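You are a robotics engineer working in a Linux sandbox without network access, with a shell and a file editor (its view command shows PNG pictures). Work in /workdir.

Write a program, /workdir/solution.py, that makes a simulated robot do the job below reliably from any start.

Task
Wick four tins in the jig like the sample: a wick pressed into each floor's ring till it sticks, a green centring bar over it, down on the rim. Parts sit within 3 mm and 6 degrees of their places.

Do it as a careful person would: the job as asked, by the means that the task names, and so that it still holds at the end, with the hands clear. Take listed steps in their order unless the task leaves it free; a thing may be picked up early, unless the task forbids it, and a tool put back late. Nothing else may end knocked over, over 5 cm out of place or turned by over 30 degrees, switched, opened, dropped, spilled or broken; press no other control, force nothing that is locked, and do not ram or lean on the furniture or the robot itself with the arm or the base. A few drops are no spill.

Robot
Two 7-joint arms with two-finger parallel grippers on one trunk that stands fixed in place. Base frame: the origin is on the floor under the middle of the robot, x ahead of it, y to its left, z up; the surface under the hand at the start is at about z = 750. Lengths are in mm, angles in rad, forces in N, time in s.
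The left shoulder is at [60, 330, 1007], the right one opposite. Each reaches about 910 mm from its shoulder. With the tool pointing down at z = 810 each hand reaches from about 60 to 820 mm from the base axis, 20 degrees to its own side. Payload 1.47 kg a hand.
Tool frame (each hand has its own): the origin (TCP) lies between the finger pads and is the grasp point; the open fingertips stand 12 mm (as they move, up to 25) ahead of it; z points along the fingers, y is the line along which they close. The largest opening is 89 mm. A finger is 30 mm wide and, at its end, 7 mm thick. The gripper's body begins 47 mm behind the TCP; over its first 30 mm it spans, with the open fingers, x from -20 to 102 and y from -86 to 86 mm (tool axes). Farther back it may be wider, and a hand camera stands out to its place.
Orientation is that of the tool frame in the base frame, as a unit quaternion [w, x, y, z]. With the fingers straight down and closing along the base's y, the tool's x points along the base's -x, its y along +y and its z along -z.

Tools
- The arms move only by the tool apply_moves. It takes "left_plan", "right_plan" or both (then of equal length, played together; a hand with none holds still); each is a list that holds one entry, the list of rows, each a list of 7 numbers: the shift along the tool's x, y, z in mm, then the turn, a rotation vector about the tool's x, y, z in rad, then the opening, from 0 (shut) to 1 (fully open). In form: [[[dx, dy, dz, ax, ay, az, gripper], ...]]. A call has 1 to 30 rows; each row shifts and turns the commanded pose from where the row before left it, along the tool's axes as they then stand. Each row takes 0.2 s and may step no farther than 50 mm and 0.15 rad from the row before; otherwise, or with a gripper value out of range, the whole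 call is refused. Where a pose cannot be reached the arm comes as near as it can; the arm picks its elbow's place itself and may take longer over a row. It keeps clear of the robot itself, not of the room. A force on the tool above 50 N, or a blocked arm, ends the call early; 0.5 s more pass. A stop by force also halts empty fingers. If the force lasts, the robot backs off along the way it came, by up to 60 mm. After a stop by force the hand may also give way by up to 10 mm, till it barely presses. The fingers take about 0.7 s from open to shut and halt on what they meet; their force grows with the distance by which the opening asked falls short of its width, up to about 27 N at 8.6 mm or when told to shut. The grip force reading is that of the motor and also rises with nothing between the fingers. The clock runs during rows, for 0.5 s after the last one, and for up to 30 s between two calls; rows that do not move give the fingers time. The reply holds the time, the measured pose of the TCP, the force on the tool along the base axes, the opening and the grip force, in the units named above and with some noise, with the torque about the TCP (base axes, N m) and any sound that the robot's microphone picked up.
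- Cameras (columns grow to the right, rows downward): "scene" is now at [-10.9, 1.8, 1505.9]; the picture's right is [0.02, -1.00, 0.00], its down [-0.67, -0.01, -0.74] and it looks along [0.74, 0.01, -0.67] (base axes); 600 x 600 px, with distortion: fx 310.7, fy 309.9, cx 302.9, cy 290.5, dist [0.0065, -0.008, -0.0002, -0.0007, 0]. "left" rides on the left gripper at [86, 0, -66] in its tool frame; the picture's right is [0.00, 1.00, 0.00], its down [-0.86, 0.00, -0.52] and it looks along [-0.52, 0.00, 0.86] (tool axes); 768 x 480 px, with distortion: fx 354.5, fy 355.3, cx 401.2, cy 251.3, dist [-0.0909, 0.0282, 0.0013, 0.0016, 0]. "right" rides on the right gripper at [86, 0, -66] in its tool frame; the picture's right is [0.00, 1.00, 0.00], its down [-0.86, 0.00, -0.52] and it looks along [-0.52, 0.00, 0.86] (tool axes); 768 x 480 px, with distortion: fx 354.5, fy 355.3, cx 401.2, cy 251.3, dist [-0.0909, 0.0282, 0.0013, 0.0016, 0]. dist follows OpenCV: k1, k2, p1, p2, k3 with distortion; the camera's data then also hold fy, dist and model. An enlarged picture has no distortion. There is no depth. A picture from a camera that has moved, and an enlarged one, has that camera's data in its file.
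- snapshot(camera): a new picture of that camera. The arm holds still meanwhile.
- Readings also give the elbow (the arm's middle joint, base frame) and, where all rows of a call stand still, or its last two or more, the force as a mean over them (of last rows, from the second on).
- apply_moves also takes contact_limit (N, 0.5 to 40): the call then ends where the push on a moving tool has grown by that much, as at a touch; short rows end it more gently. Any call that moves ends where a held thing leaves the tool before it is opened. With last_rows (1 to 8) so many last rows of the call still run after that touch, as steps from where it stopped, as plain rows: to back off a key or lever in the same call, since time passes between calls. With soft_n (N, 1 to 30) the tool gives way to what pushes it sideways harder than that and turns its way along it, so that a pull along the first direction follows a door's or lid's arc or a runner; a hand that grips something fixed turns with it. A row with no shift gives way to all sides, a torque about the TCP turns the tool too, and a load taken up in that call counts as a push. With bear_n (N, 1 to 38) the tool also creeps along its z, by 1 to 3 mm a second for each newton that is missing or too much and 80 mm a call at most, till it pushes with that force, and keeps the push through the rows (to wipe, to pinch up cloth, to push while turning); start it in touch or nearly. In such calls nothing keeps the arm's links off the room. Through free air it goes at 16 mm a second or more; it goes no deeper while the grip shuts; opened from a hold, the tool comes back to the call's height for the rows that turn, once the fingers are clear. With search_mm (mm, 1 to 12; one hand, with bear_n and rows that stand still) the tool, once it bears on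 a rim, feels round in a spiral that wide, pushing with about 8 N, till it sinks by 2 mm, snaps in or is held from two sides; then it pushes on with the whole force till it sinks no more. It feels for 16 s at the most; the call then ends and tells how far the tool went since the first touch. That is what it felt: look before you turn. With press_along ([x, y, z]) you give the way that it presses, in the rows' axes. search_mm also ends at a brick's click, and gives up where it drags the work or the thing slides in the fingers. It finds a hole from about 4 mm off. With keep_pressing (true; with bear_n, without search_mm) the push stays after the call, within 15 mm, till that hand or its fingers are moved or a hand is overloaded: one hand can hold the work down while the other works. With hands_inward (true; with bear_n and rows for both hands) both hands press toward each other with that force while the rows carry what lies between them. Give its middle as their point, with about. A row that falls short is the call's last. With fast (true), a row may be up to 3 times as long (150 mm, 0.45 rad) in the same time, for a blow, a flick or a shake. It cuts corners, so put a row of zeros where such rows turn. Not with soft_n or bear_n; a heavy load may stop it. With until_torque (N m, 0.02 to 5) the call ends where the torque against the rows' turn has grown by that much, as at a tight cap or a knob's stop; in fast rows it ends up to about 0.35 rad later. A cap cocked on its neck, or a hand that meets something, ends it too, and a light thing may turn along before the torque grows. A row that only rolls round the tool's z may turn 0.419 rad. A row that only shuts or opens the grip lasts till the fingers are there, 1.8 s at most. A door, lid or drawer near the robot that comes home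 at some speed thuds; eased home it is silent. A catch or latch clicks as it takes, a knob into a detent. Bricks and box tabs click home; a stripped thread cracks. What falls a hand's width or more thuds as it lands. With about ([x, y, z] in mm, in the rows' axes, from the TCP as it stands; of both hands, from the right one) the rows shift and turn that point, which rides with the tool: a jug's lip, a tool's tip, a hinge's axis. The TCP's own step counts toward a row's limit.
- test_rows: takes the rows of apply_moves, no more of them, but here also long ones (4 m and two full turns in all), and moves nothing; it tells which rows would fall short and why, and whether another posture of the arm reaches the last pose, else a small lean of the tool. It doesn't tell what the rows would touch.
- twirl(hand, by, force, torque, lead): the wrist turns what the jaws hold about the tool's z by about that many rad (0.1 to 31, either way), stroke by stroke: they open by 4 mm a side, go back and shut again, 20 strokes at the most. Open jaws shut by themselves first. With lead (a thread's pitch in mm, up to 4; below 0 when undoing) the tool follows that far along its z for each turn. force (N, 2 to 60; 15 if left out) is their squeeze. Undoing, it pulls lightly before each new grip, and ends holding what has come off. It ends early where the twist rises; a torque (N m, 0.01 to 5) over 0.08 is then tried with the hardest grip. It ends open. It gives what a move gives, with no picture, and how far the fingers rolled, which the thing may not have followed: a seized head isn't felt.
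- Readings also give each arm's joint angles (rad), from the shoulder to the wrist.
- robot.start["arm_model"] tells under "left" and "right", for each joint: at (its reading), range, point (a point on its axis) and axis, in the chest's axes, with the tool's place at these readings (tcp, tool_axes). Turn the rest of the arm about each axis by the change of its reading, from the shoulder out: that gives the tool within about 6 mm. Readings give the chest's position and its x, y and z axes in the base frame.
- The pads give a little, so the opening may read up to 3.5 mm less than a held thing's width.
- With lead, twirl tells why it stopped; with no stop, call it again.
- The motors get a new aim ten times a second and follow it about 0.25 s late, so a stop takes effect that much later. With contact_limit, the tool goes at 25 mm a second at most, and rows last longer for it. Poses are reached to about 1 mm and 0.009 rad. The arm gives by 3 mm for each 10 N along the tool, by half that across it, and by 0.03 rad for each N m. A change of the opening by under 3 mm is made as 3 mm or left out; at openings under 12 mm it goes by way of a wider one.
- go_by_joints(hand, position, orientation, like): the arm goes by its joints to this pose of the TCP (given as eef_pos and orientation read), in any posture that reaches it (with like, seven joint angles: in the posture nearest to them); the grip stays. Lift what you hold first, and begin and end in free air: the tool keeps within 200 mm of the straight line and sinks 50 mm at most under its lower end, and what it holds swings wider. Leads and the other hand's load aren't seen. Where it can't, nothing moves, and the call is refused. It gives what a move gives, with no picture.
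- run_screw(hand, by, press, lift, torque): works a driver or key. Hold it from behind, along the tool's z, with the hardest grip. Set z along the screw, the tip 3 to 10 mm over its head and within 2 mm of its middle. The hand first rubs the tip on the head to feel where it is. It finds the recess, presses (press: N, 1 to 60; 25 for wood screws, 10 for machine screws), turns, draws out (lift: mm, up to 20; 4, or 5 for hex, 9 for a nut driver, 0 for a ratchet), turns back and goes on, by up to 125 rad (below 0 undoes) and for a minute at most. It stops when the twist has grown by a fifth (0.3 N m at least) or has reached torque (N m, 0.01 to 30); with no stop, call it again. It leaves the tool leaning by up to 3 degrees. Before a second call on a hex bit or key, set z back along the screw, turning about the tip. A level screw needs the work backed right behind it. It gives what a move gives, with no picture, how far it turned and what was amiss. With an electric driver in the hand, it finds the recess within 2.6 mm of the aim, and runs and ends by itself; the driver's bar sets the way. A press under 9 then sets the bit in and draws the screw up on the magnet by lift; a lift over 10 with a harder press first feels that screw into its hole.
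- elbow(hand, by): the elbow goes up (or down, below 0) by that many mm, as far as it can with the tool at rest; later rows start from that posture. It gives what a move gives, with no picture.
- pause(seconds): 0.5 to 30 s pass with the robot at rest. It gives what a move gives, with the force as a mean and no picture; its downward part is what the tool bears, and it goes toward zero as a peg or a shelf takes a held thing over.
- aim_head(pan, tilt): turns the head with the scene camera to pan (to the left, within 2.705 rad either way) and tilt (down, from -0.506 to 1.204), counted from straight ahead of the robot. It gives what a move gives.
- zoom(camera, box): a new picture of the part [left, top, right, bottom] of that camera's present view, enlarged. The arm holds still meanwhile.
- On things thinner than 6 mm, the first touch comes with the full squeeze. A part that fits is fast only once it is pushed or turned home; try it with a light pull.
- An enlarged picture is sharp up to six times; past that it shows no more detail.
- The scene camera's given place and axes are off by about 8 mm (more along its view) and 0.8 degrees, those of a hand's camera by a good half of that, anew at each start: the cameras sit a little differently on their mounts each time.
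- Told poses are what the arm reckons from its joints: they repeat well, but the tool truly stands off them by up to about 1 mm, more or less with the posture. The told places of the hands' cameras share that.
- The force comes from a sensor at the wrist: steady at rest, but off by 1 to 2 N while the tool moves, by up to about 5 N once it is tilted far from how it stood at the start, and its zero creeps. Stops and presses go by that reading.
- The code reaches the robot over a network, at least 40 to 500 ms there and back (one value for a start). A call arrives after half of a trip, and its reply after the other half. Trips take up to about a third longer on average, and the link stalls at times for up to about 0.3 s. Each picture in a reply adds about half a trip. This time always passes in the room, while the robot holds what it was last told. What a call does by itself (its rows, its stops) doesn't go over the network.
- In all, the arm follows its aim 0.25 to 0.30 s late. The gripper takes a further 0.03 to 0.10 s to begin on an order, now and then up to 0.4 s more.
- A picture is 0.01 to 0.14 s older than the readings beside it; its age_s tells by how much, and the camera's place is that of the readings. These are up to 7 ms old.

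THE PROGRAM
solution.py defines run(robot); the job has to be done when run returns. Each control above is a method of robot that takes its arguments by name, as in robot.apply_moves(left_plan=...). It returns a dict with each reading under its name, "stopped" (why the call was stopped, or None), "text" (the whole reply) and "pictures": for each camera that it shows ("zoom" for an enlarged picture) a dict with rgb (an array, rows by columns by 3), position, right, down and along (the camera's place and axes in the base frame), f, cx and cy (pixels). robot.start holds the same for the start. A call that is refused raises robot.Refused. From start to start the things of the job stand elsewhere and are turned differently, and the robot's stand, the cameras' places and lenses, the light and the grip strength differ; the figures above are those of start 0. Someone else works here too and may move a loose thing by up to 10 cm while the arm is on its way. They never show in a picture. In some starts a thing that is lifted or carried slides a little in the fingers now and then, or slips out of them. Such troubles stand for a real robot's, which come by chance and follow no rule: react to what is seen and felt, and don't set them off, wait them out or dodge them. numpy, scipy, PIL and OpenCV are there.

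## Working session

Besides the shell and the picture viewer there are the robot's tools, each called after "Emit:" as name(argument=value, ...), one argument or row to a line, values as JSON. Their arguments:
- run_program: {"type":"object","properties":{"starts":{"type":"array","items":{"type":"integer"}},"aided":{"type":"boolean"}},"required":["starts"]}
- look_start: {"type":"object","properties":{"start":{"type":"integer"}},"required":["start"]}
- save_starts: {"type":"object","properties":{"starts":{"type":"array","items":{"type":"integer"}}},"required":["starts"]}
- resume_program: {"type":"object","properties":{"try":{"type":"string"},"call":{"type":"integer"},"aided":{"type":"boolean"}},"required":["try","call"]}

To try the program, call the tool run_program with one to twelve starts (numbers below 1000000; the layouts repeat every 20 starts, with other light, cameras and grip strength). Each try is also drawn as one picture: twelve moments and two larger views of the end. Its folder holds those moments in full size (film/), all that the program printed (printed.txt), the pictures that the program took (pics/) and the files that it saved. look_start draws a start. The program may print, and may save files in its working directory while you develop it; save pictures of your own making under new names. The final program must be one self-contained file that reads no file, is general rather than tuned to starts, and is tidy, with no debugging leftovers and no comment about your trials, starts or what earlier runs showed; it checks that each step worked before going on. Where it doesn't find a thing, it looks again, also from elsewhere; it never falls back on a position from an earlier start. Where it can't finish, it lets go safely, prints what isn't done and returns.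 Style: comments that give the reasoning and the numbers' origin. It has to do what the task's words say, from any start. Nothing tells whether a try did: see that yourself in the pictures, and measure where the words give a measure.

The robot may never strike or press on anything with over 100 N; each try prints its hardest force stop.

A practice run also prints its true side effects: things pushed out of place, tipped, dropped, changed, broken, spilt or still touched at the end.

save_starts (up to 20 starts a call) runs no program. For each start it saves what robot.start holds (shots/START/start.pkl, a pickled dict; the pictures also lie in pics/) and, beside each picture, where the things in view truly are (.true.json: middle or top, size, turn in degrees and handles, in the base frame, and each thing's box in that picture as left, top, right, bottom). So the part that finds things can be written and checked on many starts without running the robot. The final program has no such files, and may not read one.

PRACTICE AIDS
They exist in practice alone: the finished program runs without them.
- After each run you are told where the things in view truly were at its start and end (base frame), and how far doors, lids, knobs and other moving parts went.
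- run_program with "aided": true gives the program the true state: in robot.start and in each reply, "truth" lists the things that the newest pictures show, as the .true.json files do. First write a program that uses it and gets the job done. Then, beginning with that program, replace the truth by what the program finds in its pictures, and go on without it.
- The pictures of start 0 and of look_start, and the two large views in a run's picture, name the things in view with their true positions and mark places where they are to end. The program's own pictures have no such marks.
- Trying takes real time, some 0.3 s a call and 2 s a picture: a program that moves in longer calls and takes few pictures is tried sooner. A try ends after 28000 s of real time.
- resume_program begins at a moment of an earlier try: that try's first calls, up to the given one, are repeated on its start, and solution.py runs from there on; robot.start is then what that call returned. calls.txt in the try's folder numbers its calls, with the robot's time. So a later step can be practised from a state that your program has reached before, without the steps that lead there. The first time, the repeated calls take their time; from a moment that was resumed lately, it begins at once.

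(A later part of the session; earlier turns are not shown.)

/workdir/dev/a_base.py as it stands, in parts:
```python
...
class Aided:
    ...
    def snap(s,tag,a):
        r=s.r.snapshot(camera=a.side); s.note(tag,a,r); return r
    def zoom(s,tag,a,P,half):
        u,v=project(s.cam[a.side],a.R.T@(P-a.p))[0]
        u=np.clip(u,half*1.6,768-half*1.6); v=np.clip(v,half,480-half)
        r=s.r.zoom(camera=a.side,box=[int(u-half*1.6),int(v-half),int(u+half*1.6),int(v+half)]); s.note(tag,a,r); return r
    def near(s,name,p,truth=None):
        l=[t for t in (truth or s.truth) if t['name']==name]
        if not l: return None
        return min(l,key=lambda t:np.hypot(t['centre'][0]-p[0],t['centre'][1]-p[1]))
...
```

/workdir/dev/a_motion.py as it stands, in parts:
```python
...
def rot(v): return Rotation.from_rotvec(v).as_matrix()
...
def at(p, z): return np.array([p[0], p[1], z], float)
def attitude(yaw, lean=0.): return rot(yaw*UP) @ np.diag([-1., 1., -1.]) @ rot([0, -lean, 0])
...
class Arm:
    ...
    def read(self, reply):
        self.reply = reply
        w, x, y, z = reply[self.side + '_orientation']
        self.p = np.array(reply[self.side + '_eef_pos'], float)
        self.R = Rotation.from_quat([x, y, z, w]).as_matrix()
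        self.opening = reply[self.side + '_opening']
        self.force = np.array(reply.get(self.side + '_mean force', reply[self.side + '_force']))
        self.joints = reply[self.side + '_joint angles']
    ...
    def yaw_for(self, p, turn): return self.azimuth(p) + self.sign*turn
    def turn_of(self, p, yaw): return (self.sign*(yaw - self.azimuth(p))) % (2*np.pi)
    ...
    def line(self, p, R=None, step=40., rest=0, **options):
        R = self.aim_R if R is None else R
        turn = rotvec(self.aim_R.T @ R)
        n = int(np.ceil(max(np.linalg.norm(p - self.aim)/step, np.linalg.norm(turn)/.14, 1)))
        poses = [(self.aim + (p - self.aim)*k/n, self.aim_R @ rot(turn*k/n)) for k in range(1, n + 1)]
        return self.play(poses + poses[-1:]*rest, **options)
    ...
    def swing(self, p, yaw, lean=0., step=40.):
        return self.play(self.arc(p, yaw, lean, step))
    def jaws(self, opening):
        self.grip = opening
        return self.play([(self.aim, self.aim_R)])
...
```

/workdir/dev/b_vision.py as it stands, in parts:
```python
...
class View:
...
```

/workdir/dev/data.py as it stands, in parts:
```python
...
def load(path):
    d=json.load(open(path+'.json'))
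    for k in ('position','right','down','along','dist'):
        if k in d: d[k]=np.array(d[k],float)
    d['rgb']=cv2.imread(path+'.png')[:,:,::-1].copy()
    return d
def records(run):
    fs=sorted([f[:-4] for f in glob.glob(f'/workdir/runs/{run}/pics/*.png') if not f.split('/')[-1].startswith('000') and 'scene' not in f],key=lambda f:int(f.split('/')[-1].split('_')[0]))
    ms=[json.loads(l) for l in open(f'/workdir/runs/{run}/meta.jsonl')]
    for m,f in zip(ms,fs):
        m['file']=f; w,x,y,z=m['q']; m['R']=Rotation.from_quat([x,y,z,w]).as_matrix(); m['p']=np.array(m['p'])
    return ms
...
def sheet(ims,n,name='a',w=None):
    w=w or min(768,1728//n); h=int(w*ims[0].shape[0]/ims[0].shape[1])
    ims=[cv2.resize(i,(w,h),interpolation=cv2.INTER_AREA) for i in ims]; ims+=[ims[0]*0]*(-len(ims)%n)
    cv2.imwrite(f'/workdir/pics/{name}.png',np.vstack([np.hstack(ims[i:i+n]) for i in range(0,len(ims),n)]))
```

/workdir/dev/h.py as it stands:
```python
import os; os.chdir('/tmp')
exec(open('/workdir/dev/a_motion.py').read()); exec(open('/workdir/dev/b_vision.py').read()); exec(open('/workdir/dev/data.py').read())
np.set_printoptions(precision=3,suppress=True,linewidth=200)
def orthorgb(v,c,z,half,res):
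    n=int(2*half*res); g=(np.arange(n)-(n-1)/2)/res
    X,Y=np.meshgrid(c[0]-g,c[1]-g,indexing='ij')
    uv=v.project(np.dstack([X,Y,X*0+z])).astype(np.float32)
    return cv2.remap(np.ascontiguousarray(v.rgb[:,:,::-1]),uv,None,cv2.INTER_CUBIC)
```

```bash
cd /workdir; python dev/layouts.py; python - <<'E'
import json,glob,numpy as np
for s in range(20):
    th={}
    for f in glob.glob(f'shots/{s}/pics/*.true.json'):
        for t in json.load(open(f))['things']: th[(t['name'],tuple(t.get('centre',())))]=t
    T=list(th.values()); g=lambda n:[np.array(t['centre'][:2]) for t in T if t['name']==n]
    J=[t for t in T if t['name']=='wicking jig'][0]; a=np.radians(J['yaw']); R=np.array([[np.cos(a),-np.sin(a)],[np.sin(a),np.cos(a)]])
    P=[np.array(J['centre'][:2])+R@[i*47.5,j*47.5] for i in(1,-1) for j in(1,-1)]
    d=lambda l,y:sorted(int(np.hypot(p[0]-60,p[1]-y)) for p in l)
    print(s,J['centre'][:2],J['yaw'],'pock L',d(P,330)[-1],'R',d(P,-330),'wick L',d(g('tabbed wick'),330)[::3],'bar L',d(g('centring bar'),330),'tin L',d(g('candle tin'),330)[::3])
E
```

```text
0 [640.0, 64.0] 88.0 pock L 700 R [634, 694, 714, 767] wick L [720, 795] bar L [550, 621, 680, 776] tin L [457, 582]
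1 [465.0, 140.0] -90.0 pock L 511 R [553, 619, 628, 687] wick L [585, 647] bar L [292, 421, 480, 534] tin L [249, 423]
2 [572.0, 201.0] -92.0 pock L 585 R [670, 737, 744, 804] wick L [712, 762] bar L [505, 589, 609, 671] tin L [435, 666]
3 [547.0, 176.0] -171.0 pock L 574 R [635, 696, 714, 768] wick L [676, 722] bar L [543, 563, 624, 647] tin L [403, 583]
4 [465.0, 240.0] -90.0 pock L 472 R [633, 691, 713, 765] wick L [528, 592] bar L [275, 329, 449, 487] tin L [271, 421]
5 [549.0, 216.0] -79.0 pock L 565 R [666, 726, 745, 799] wick L [627, 688] bar L [490, 550, 568, 589] tin L [448, 628]
6 [665.0, 240.0] -90.0 pock L 666 R [764, 831, 835, 898] wick L [632, 694] bar L [450, 464, 559, 614] tin L [440, 631]
7 [515.0, 190.0] -90.0 pock L 536 R [623, 689, 698, 757] wick L [556, 620] bar L [458, 537, 588, 614] tin L [313, 518]
8 [515.0, 140.0] -90.0 pock L 555 R [586, 656, 658, 721] wick L [619, 702] bar L [381, 515, 544, 663] tin L [321, 444]
9 [569.0, 148.0] 171.0 pock L 597 R [631, 693, 709, 764] wick L [707, 772] bar L [624, 672, 705, 797] tin L [491, 613]
10 [663.0, 172.0] -90.0 pock L 682 R [717, 781, 793, 851] wick L [739, 809] bar L [629, 630, 721, 859] tin L [449, 594]
11 [574.0, 200.0] -80.0 pock L 593 R [672, 730, 751, 804] wick L [624, 697] bar L [353, 479, 565, 610] tin L [347, 510]
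12 [565.0, 190.0] -90.0 pock L 583 R [657, 726, 728, 792] wick L [597, 627] bar L [354, 414, 518, 594] tin L [349, 512]
13 [465.0, 40.0] -90.0 pock L 564 R [481, 549, 555, 615] wick L [629, 712] bar L [424, 569, 626, 660] tin L [321, 404]
14 [515.0, 140.0] -90.0 pock L 555 R [586, 656, 658, 721] wick L [539, 633] bar L [414, 493, 561, 689] tin L [333, 479]
15 [513.0, 103.0] 179.0 pock L 570 R [559, 629, 630, 693] wick L [658, 733] bar L [539, 581, 619, 651] tin L [389, 543]
16 [565.0, 240.0] -90.0 pock L 569 R [694, 760, 768, 828] wick L [599, 668] bar L [375, 431, 531, 567] tin L [356, 511]
17 [565.0, 201.0] 0.0 pock L 580 R [665, 734, 737, 799] wick L [575, 651] bar L [367, 399, 504, 565] tin L [367, 560]
18 [615.0, 190.0] -90.0 pock L 631 R [693, 761, 765, 827] wick L [650, 719] bar L [407, 493, 631, 672] tin L [388, 612]
19 [515.0, 140.0] -90.0 pock L 555 R [586, 656, 658, 721] wick L [584, 661] bar L [382, 499, 579, 581] tin L [294, 435]
```

View /workdir/pics/a.png

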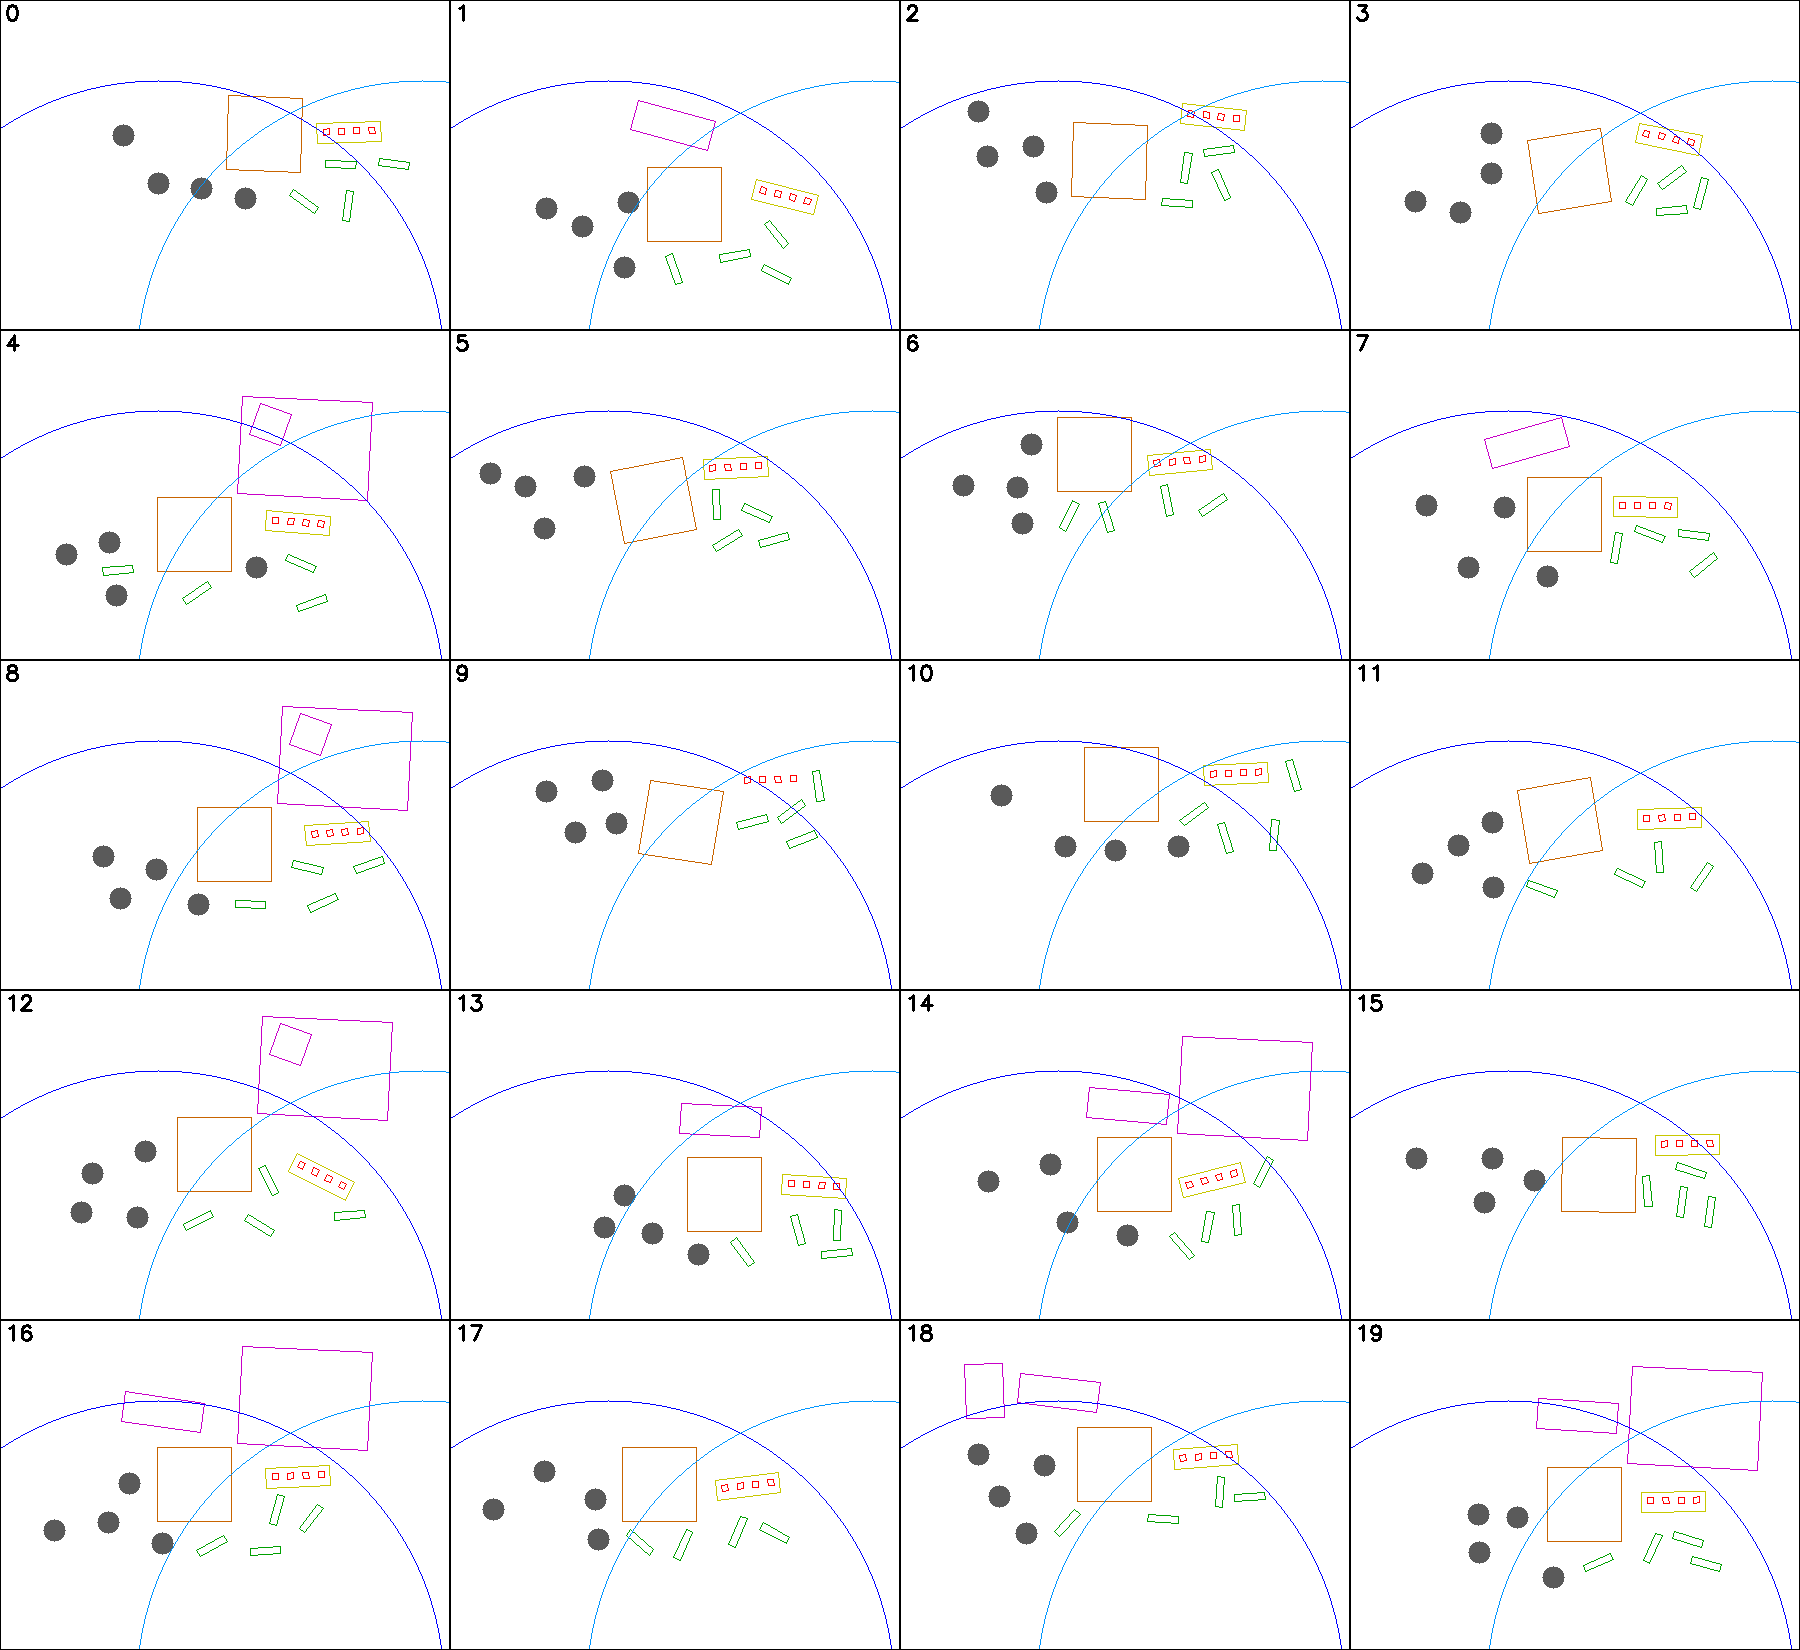

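```bash
cd /workdir; cat > dev/t3.py <<'E'
exec(open('/workdir/dev/h.py').read())
ms=records('017_start59'); fix=np.array([-2.9,-1.17,-.6,.009,-.001,-.006])
V=lambda m:View(load(m['file']),m['p'],m['R'],m['opening'],fix)
b=[m for m in ms if m['tag'].startswith('bar')]
print([m['tag'] for m in b[:6]])
ims=[]
for m in b[6:12]:
    im=load(m['file'])['rgb'][:,:,::-1]
    ims.append(cv2.convertScaleAbs(im if 'thread' in m['tag'] else cv2.resize(im[150:480,136:664],(768,480),interpolation=cv2.INTER_CUBIC),alpha=1.4))
sheet(ims,3,w=600)
E
python dev/t3.py
```

```text
['bar hover low', 'bar grasp', 'bar held', 'bar threaded', 'bar placed', 'bar hover low']
```

View /workdir/pics/a.png

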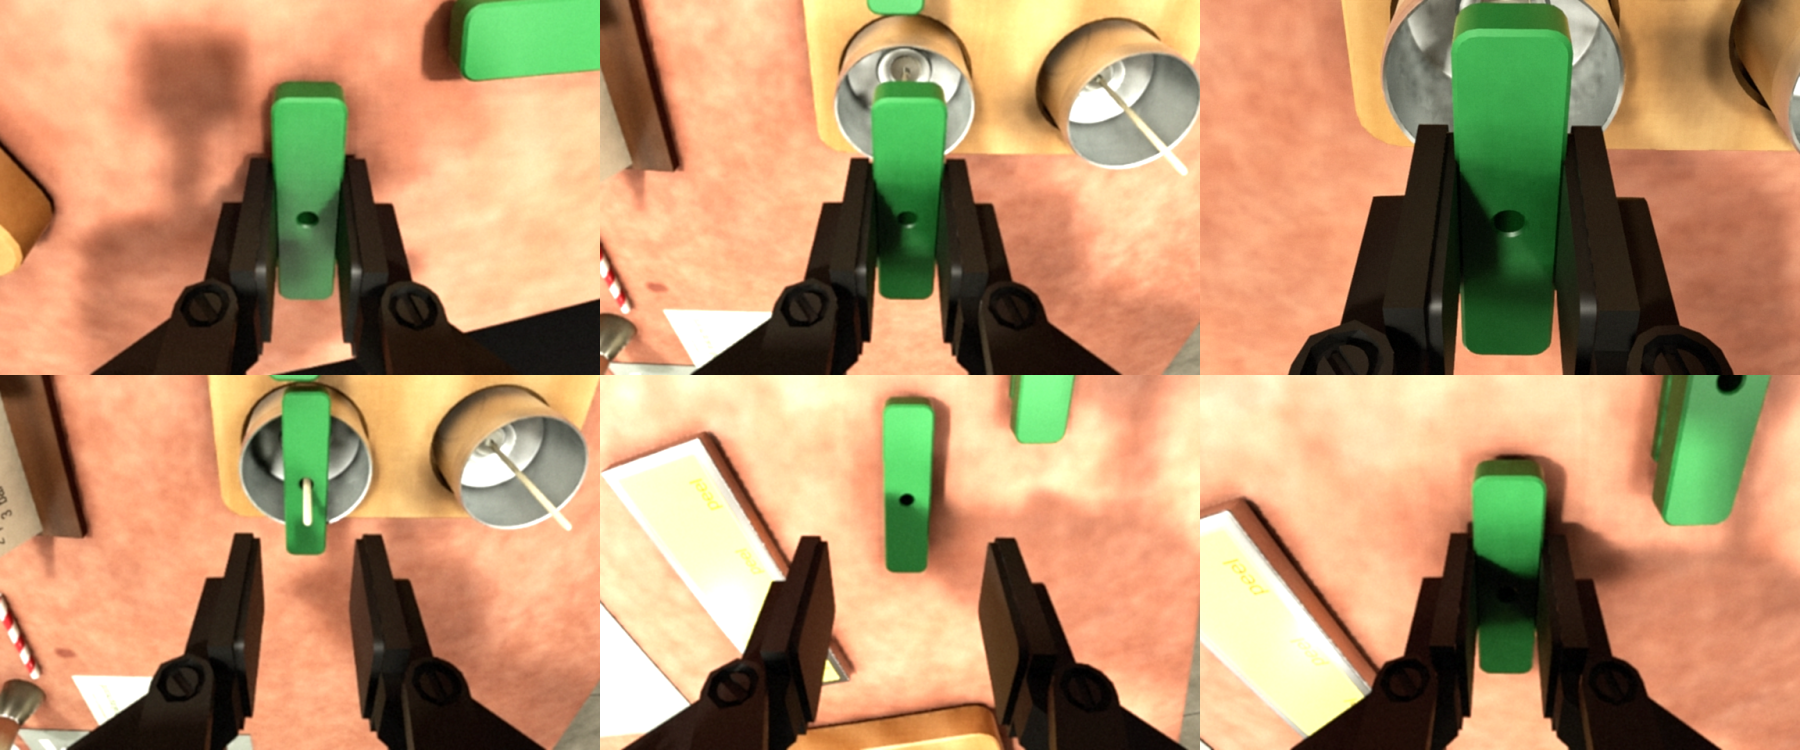

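```bash
cd /workdir; python - <<'E'
import pickle,numpy as np
s=pickle.load(open('shots/0/start.pkl','rb')); m=s['arm_model']['left']
for k,v in m.items():
    if isinstance(v,list) and isinstance(v[0],dict):
        for j in v: print({a:np.round(b,2).tolist() for a,b in j.items()})
    else: print(k,v)
E
cat > dev/e5.py <<'E'
def run(robot):
    s=Aided(robot); L,Rt=s.L,s.Rt
    T=s.truth
    bars=[np.array(t['centre']) for t in T if t['name']=='centring bar']
    park=np.array([230,-560,1080.]); Rt.swing(park,Rt.yaw_for(park,.7))
    L.grip=0.
    for y in (400,140,-120):
        R=attitude(np.pi,-.54); p=np.array([480,y,1180.])-R@[86,0,-66]; print(L.swing(p,np.pi,-.54)); s.snap('survey',L)
    p=bars[2]; y=np.radians(s.near('centring bar',p,T)['yaw']); L.grip=.5
    yaw=L.yaw_for(p,.5+(L.turn_of(p,y)-.5)%np.pi)
    L.swing(at(p,900),yaw); L.line(at(p,781),step=20); L.jaws(0.); L.line(at(p,900))
    P=np.array([480,60,900.]); Rr=attitude(np.pi/2,.7); q=P+[0,-260,60]-Rr@[86,0,-66]
    L.swing(P,0.); print(Rt.swing(at(q,1000),np.pi/2,.7),Rt.line(q))
    s.zoom('side',Rt,P+[0,0,10],110); s.zoom('side',Rt,P+[0,0,-20],40)
    L.swing(P,np.pi/2-.6,0.); L.swing(P,-np.pi/2+.1,0.) if 0 else None
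    L.swing(P,np.pi/2,0.); s.zoom('side',Rt,P+[0,0,10],110)
    L.line(P,attitude(0,0)); L.line(P,attitude(0,0)@rot([-.9,0,0])); s.zoom('side',Rt,L.p+L.R@[0,0,20],45)
    L.line(P,attitude(0,0)); L.line(P,attitude(0,0)@rot([.9,0,0])); s.zoom('side',Rt,L.p+L.R@[0,0,20],45)
    L.line(P,attitude(np.pi/2,0)); L.jaws(.5); s.zoom('side',Rt,P+[0,0,10],110); L.jaws(1.); s.zoom('side',Rt,P+[0,0,10],110)
E
cat dev/a_motion.py dev/b_vision.py dev/a_base.py dev/e5.py > solution.py
```

```text
at [1.06675, -0.42115, -0.3906, 2.04937, -0.15708, 1.48545, -2.4213]
range [[-3.05433, 3.05433], [-2.02458, 2.05949], [-3.05433, 3.05433], [-0.05236, 3.15905], [-3.05433, 3.05433], [-1.65806, 3.10669], [-3.05433, 3.05433]]
point [[60.0, 330.0, 0.0], [60.0, 330.0, 0.0], [2.2, 434.9, 267.4], [41.1, 405.7, 287.2], [310.3, 185.3, 334.5], [310.3, 185.3, 334.5], [367.5, 135.2, 237.5]]
axis [[0.0, 0.0, -1.0], [0.8756, 0.483, 0.0], [0.1974, -0.358, -0.9126], [0.6419, 0.7508, -0.1556], [-0.7486, 0.6576, 0.0847], [0.66, 0.7513, 0.0003], [-0.0006, 0.0001, 1.0]]
slides [False, False, False, False, False, False, False]
tcp [367.6, 135.1, 87.7]
tool_axes [[-1.0, 0.0005, -0.0006], [0.0005, 1.0, -0.0001], [0.0006, -0.0001, -1.0]]
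```

Emit:
run_program(
  starts=[19],
  aided=true,
)

```text
start 19: the program ran to its end; ended at 48 s after 30 calls; force stops 0; side effects: none; picture: runs/028_start19/film.png
truly, at the start (base frame, mm): wicking jig middle [515.0, 140.0, 761.0], turned -90.0 degrees; candle tin middle [331.0, 216.0, 771.0], turned -157.0 degrees; tabbed wick middle [523.0, -27.0, 796.0], turned -89.0 degrees; centring bar middle [369.0, 104.0, 758.0], turned 113.0 degrees; candle tin middle [489.0, 405.0, 771.0], turned -144.0 degrees; tabbed wick middle [524.0, -65.0, 796.0], turned -89.0 degrees; centring bar middle [365.0, -165.0, 758.0], turned 75.0 degrees; candle tin middle [482.0, 306.0, 771.0], turned -73.0 degrees; tabbed wick middle [524.0, -103.0, 796.0], turned -89.0 degrees; centring bar middle [427.0, -119.0, 758.0], turned 73.0 degrees; candle tin middle [393.0, 401.0, 771.0], turned 89.0 degrees; tabbed wick middle [525.0, -141.0, 796.0], turned -89.0 degrees; centring bar middle [404.0, -32.0, 758.0], turned 156.0 degrees; wick plate middle [521.0, -84.0, 754.0], turned -89.0 degrees; sample board middle [735.0, 157.0, 793.0], turned -94.0 degrees; metal sheet middle [729.0, -138.0, 751.0], turned -93.0 degrees
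truly, at the end (base frame, mm): wicking jig middle [515.0, 140.0, 761.0], turned -90.0 degrees; candle tin middle [331.0, 216.0, 771.0], turned -157.0 degrees; tabbed wick middle [523.0, -27.0, 796.0], turned -89.0 degrees; centring bar middle [369.0, 104.0, 758.0], turned 113.0 degrees; candle tin middle [489.0, 405.0, 771.0], turned -144.0 degrees; tabbed wick middle [524.0, -65.0, 796.0], turned -89.0 degrees; centring bar middle [365.0, -165.0, 758.0], turned 75.0 degrees; candle tin middle [482.0, 306.0, 771.0], turned -73.0 degrees; tabbed wick middle [524.0, -103.0, 796.0], turned -89.0 degrees; centring bar middle [479.0, 59.0, 780.0], turned 90.0 degrees; candle tin middle [393.0, 401.0, 771.0], turned 89.0 degrees; tabbed wick middle [525.0, -141.0, 796.0], turned -89.0 degrees; centring bar middle [404.0, -32.0, 758.0], turned 156.0 degrees; wick plate middle [521.0, -84.0, 754.0], turned -89.0 degrees; sample board middle [735.0, 157.0, 793.0], turned -94.0 degrees; metal sheet middle [729.0, -138.0, 751.0], turned -93.0 degrees
truly, parts that move: spray button slides from 0 (shut) to 4 (open) mm: -0 at the start, -0 to -0 on the way, -0 at the end
None
None
None
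None None
```

```bash
cd /workdir; cat > dev/t3.py <<'E'
exec(open('/workdir/dev/h.py').read())
ms=records('028_start19')
ims=[cv2.convertScaleAbs(load(m['file'])['rgb'][:,:,::-1],alpha=1.0 if i<3 else 1.5) for i,m in enumerate(ms)]
sheet([ims[i] for i in (0,1,2,3,4,5,6,7,8)],3,w=600)
E
python dev/t3.py
```

```text
(no output)
```

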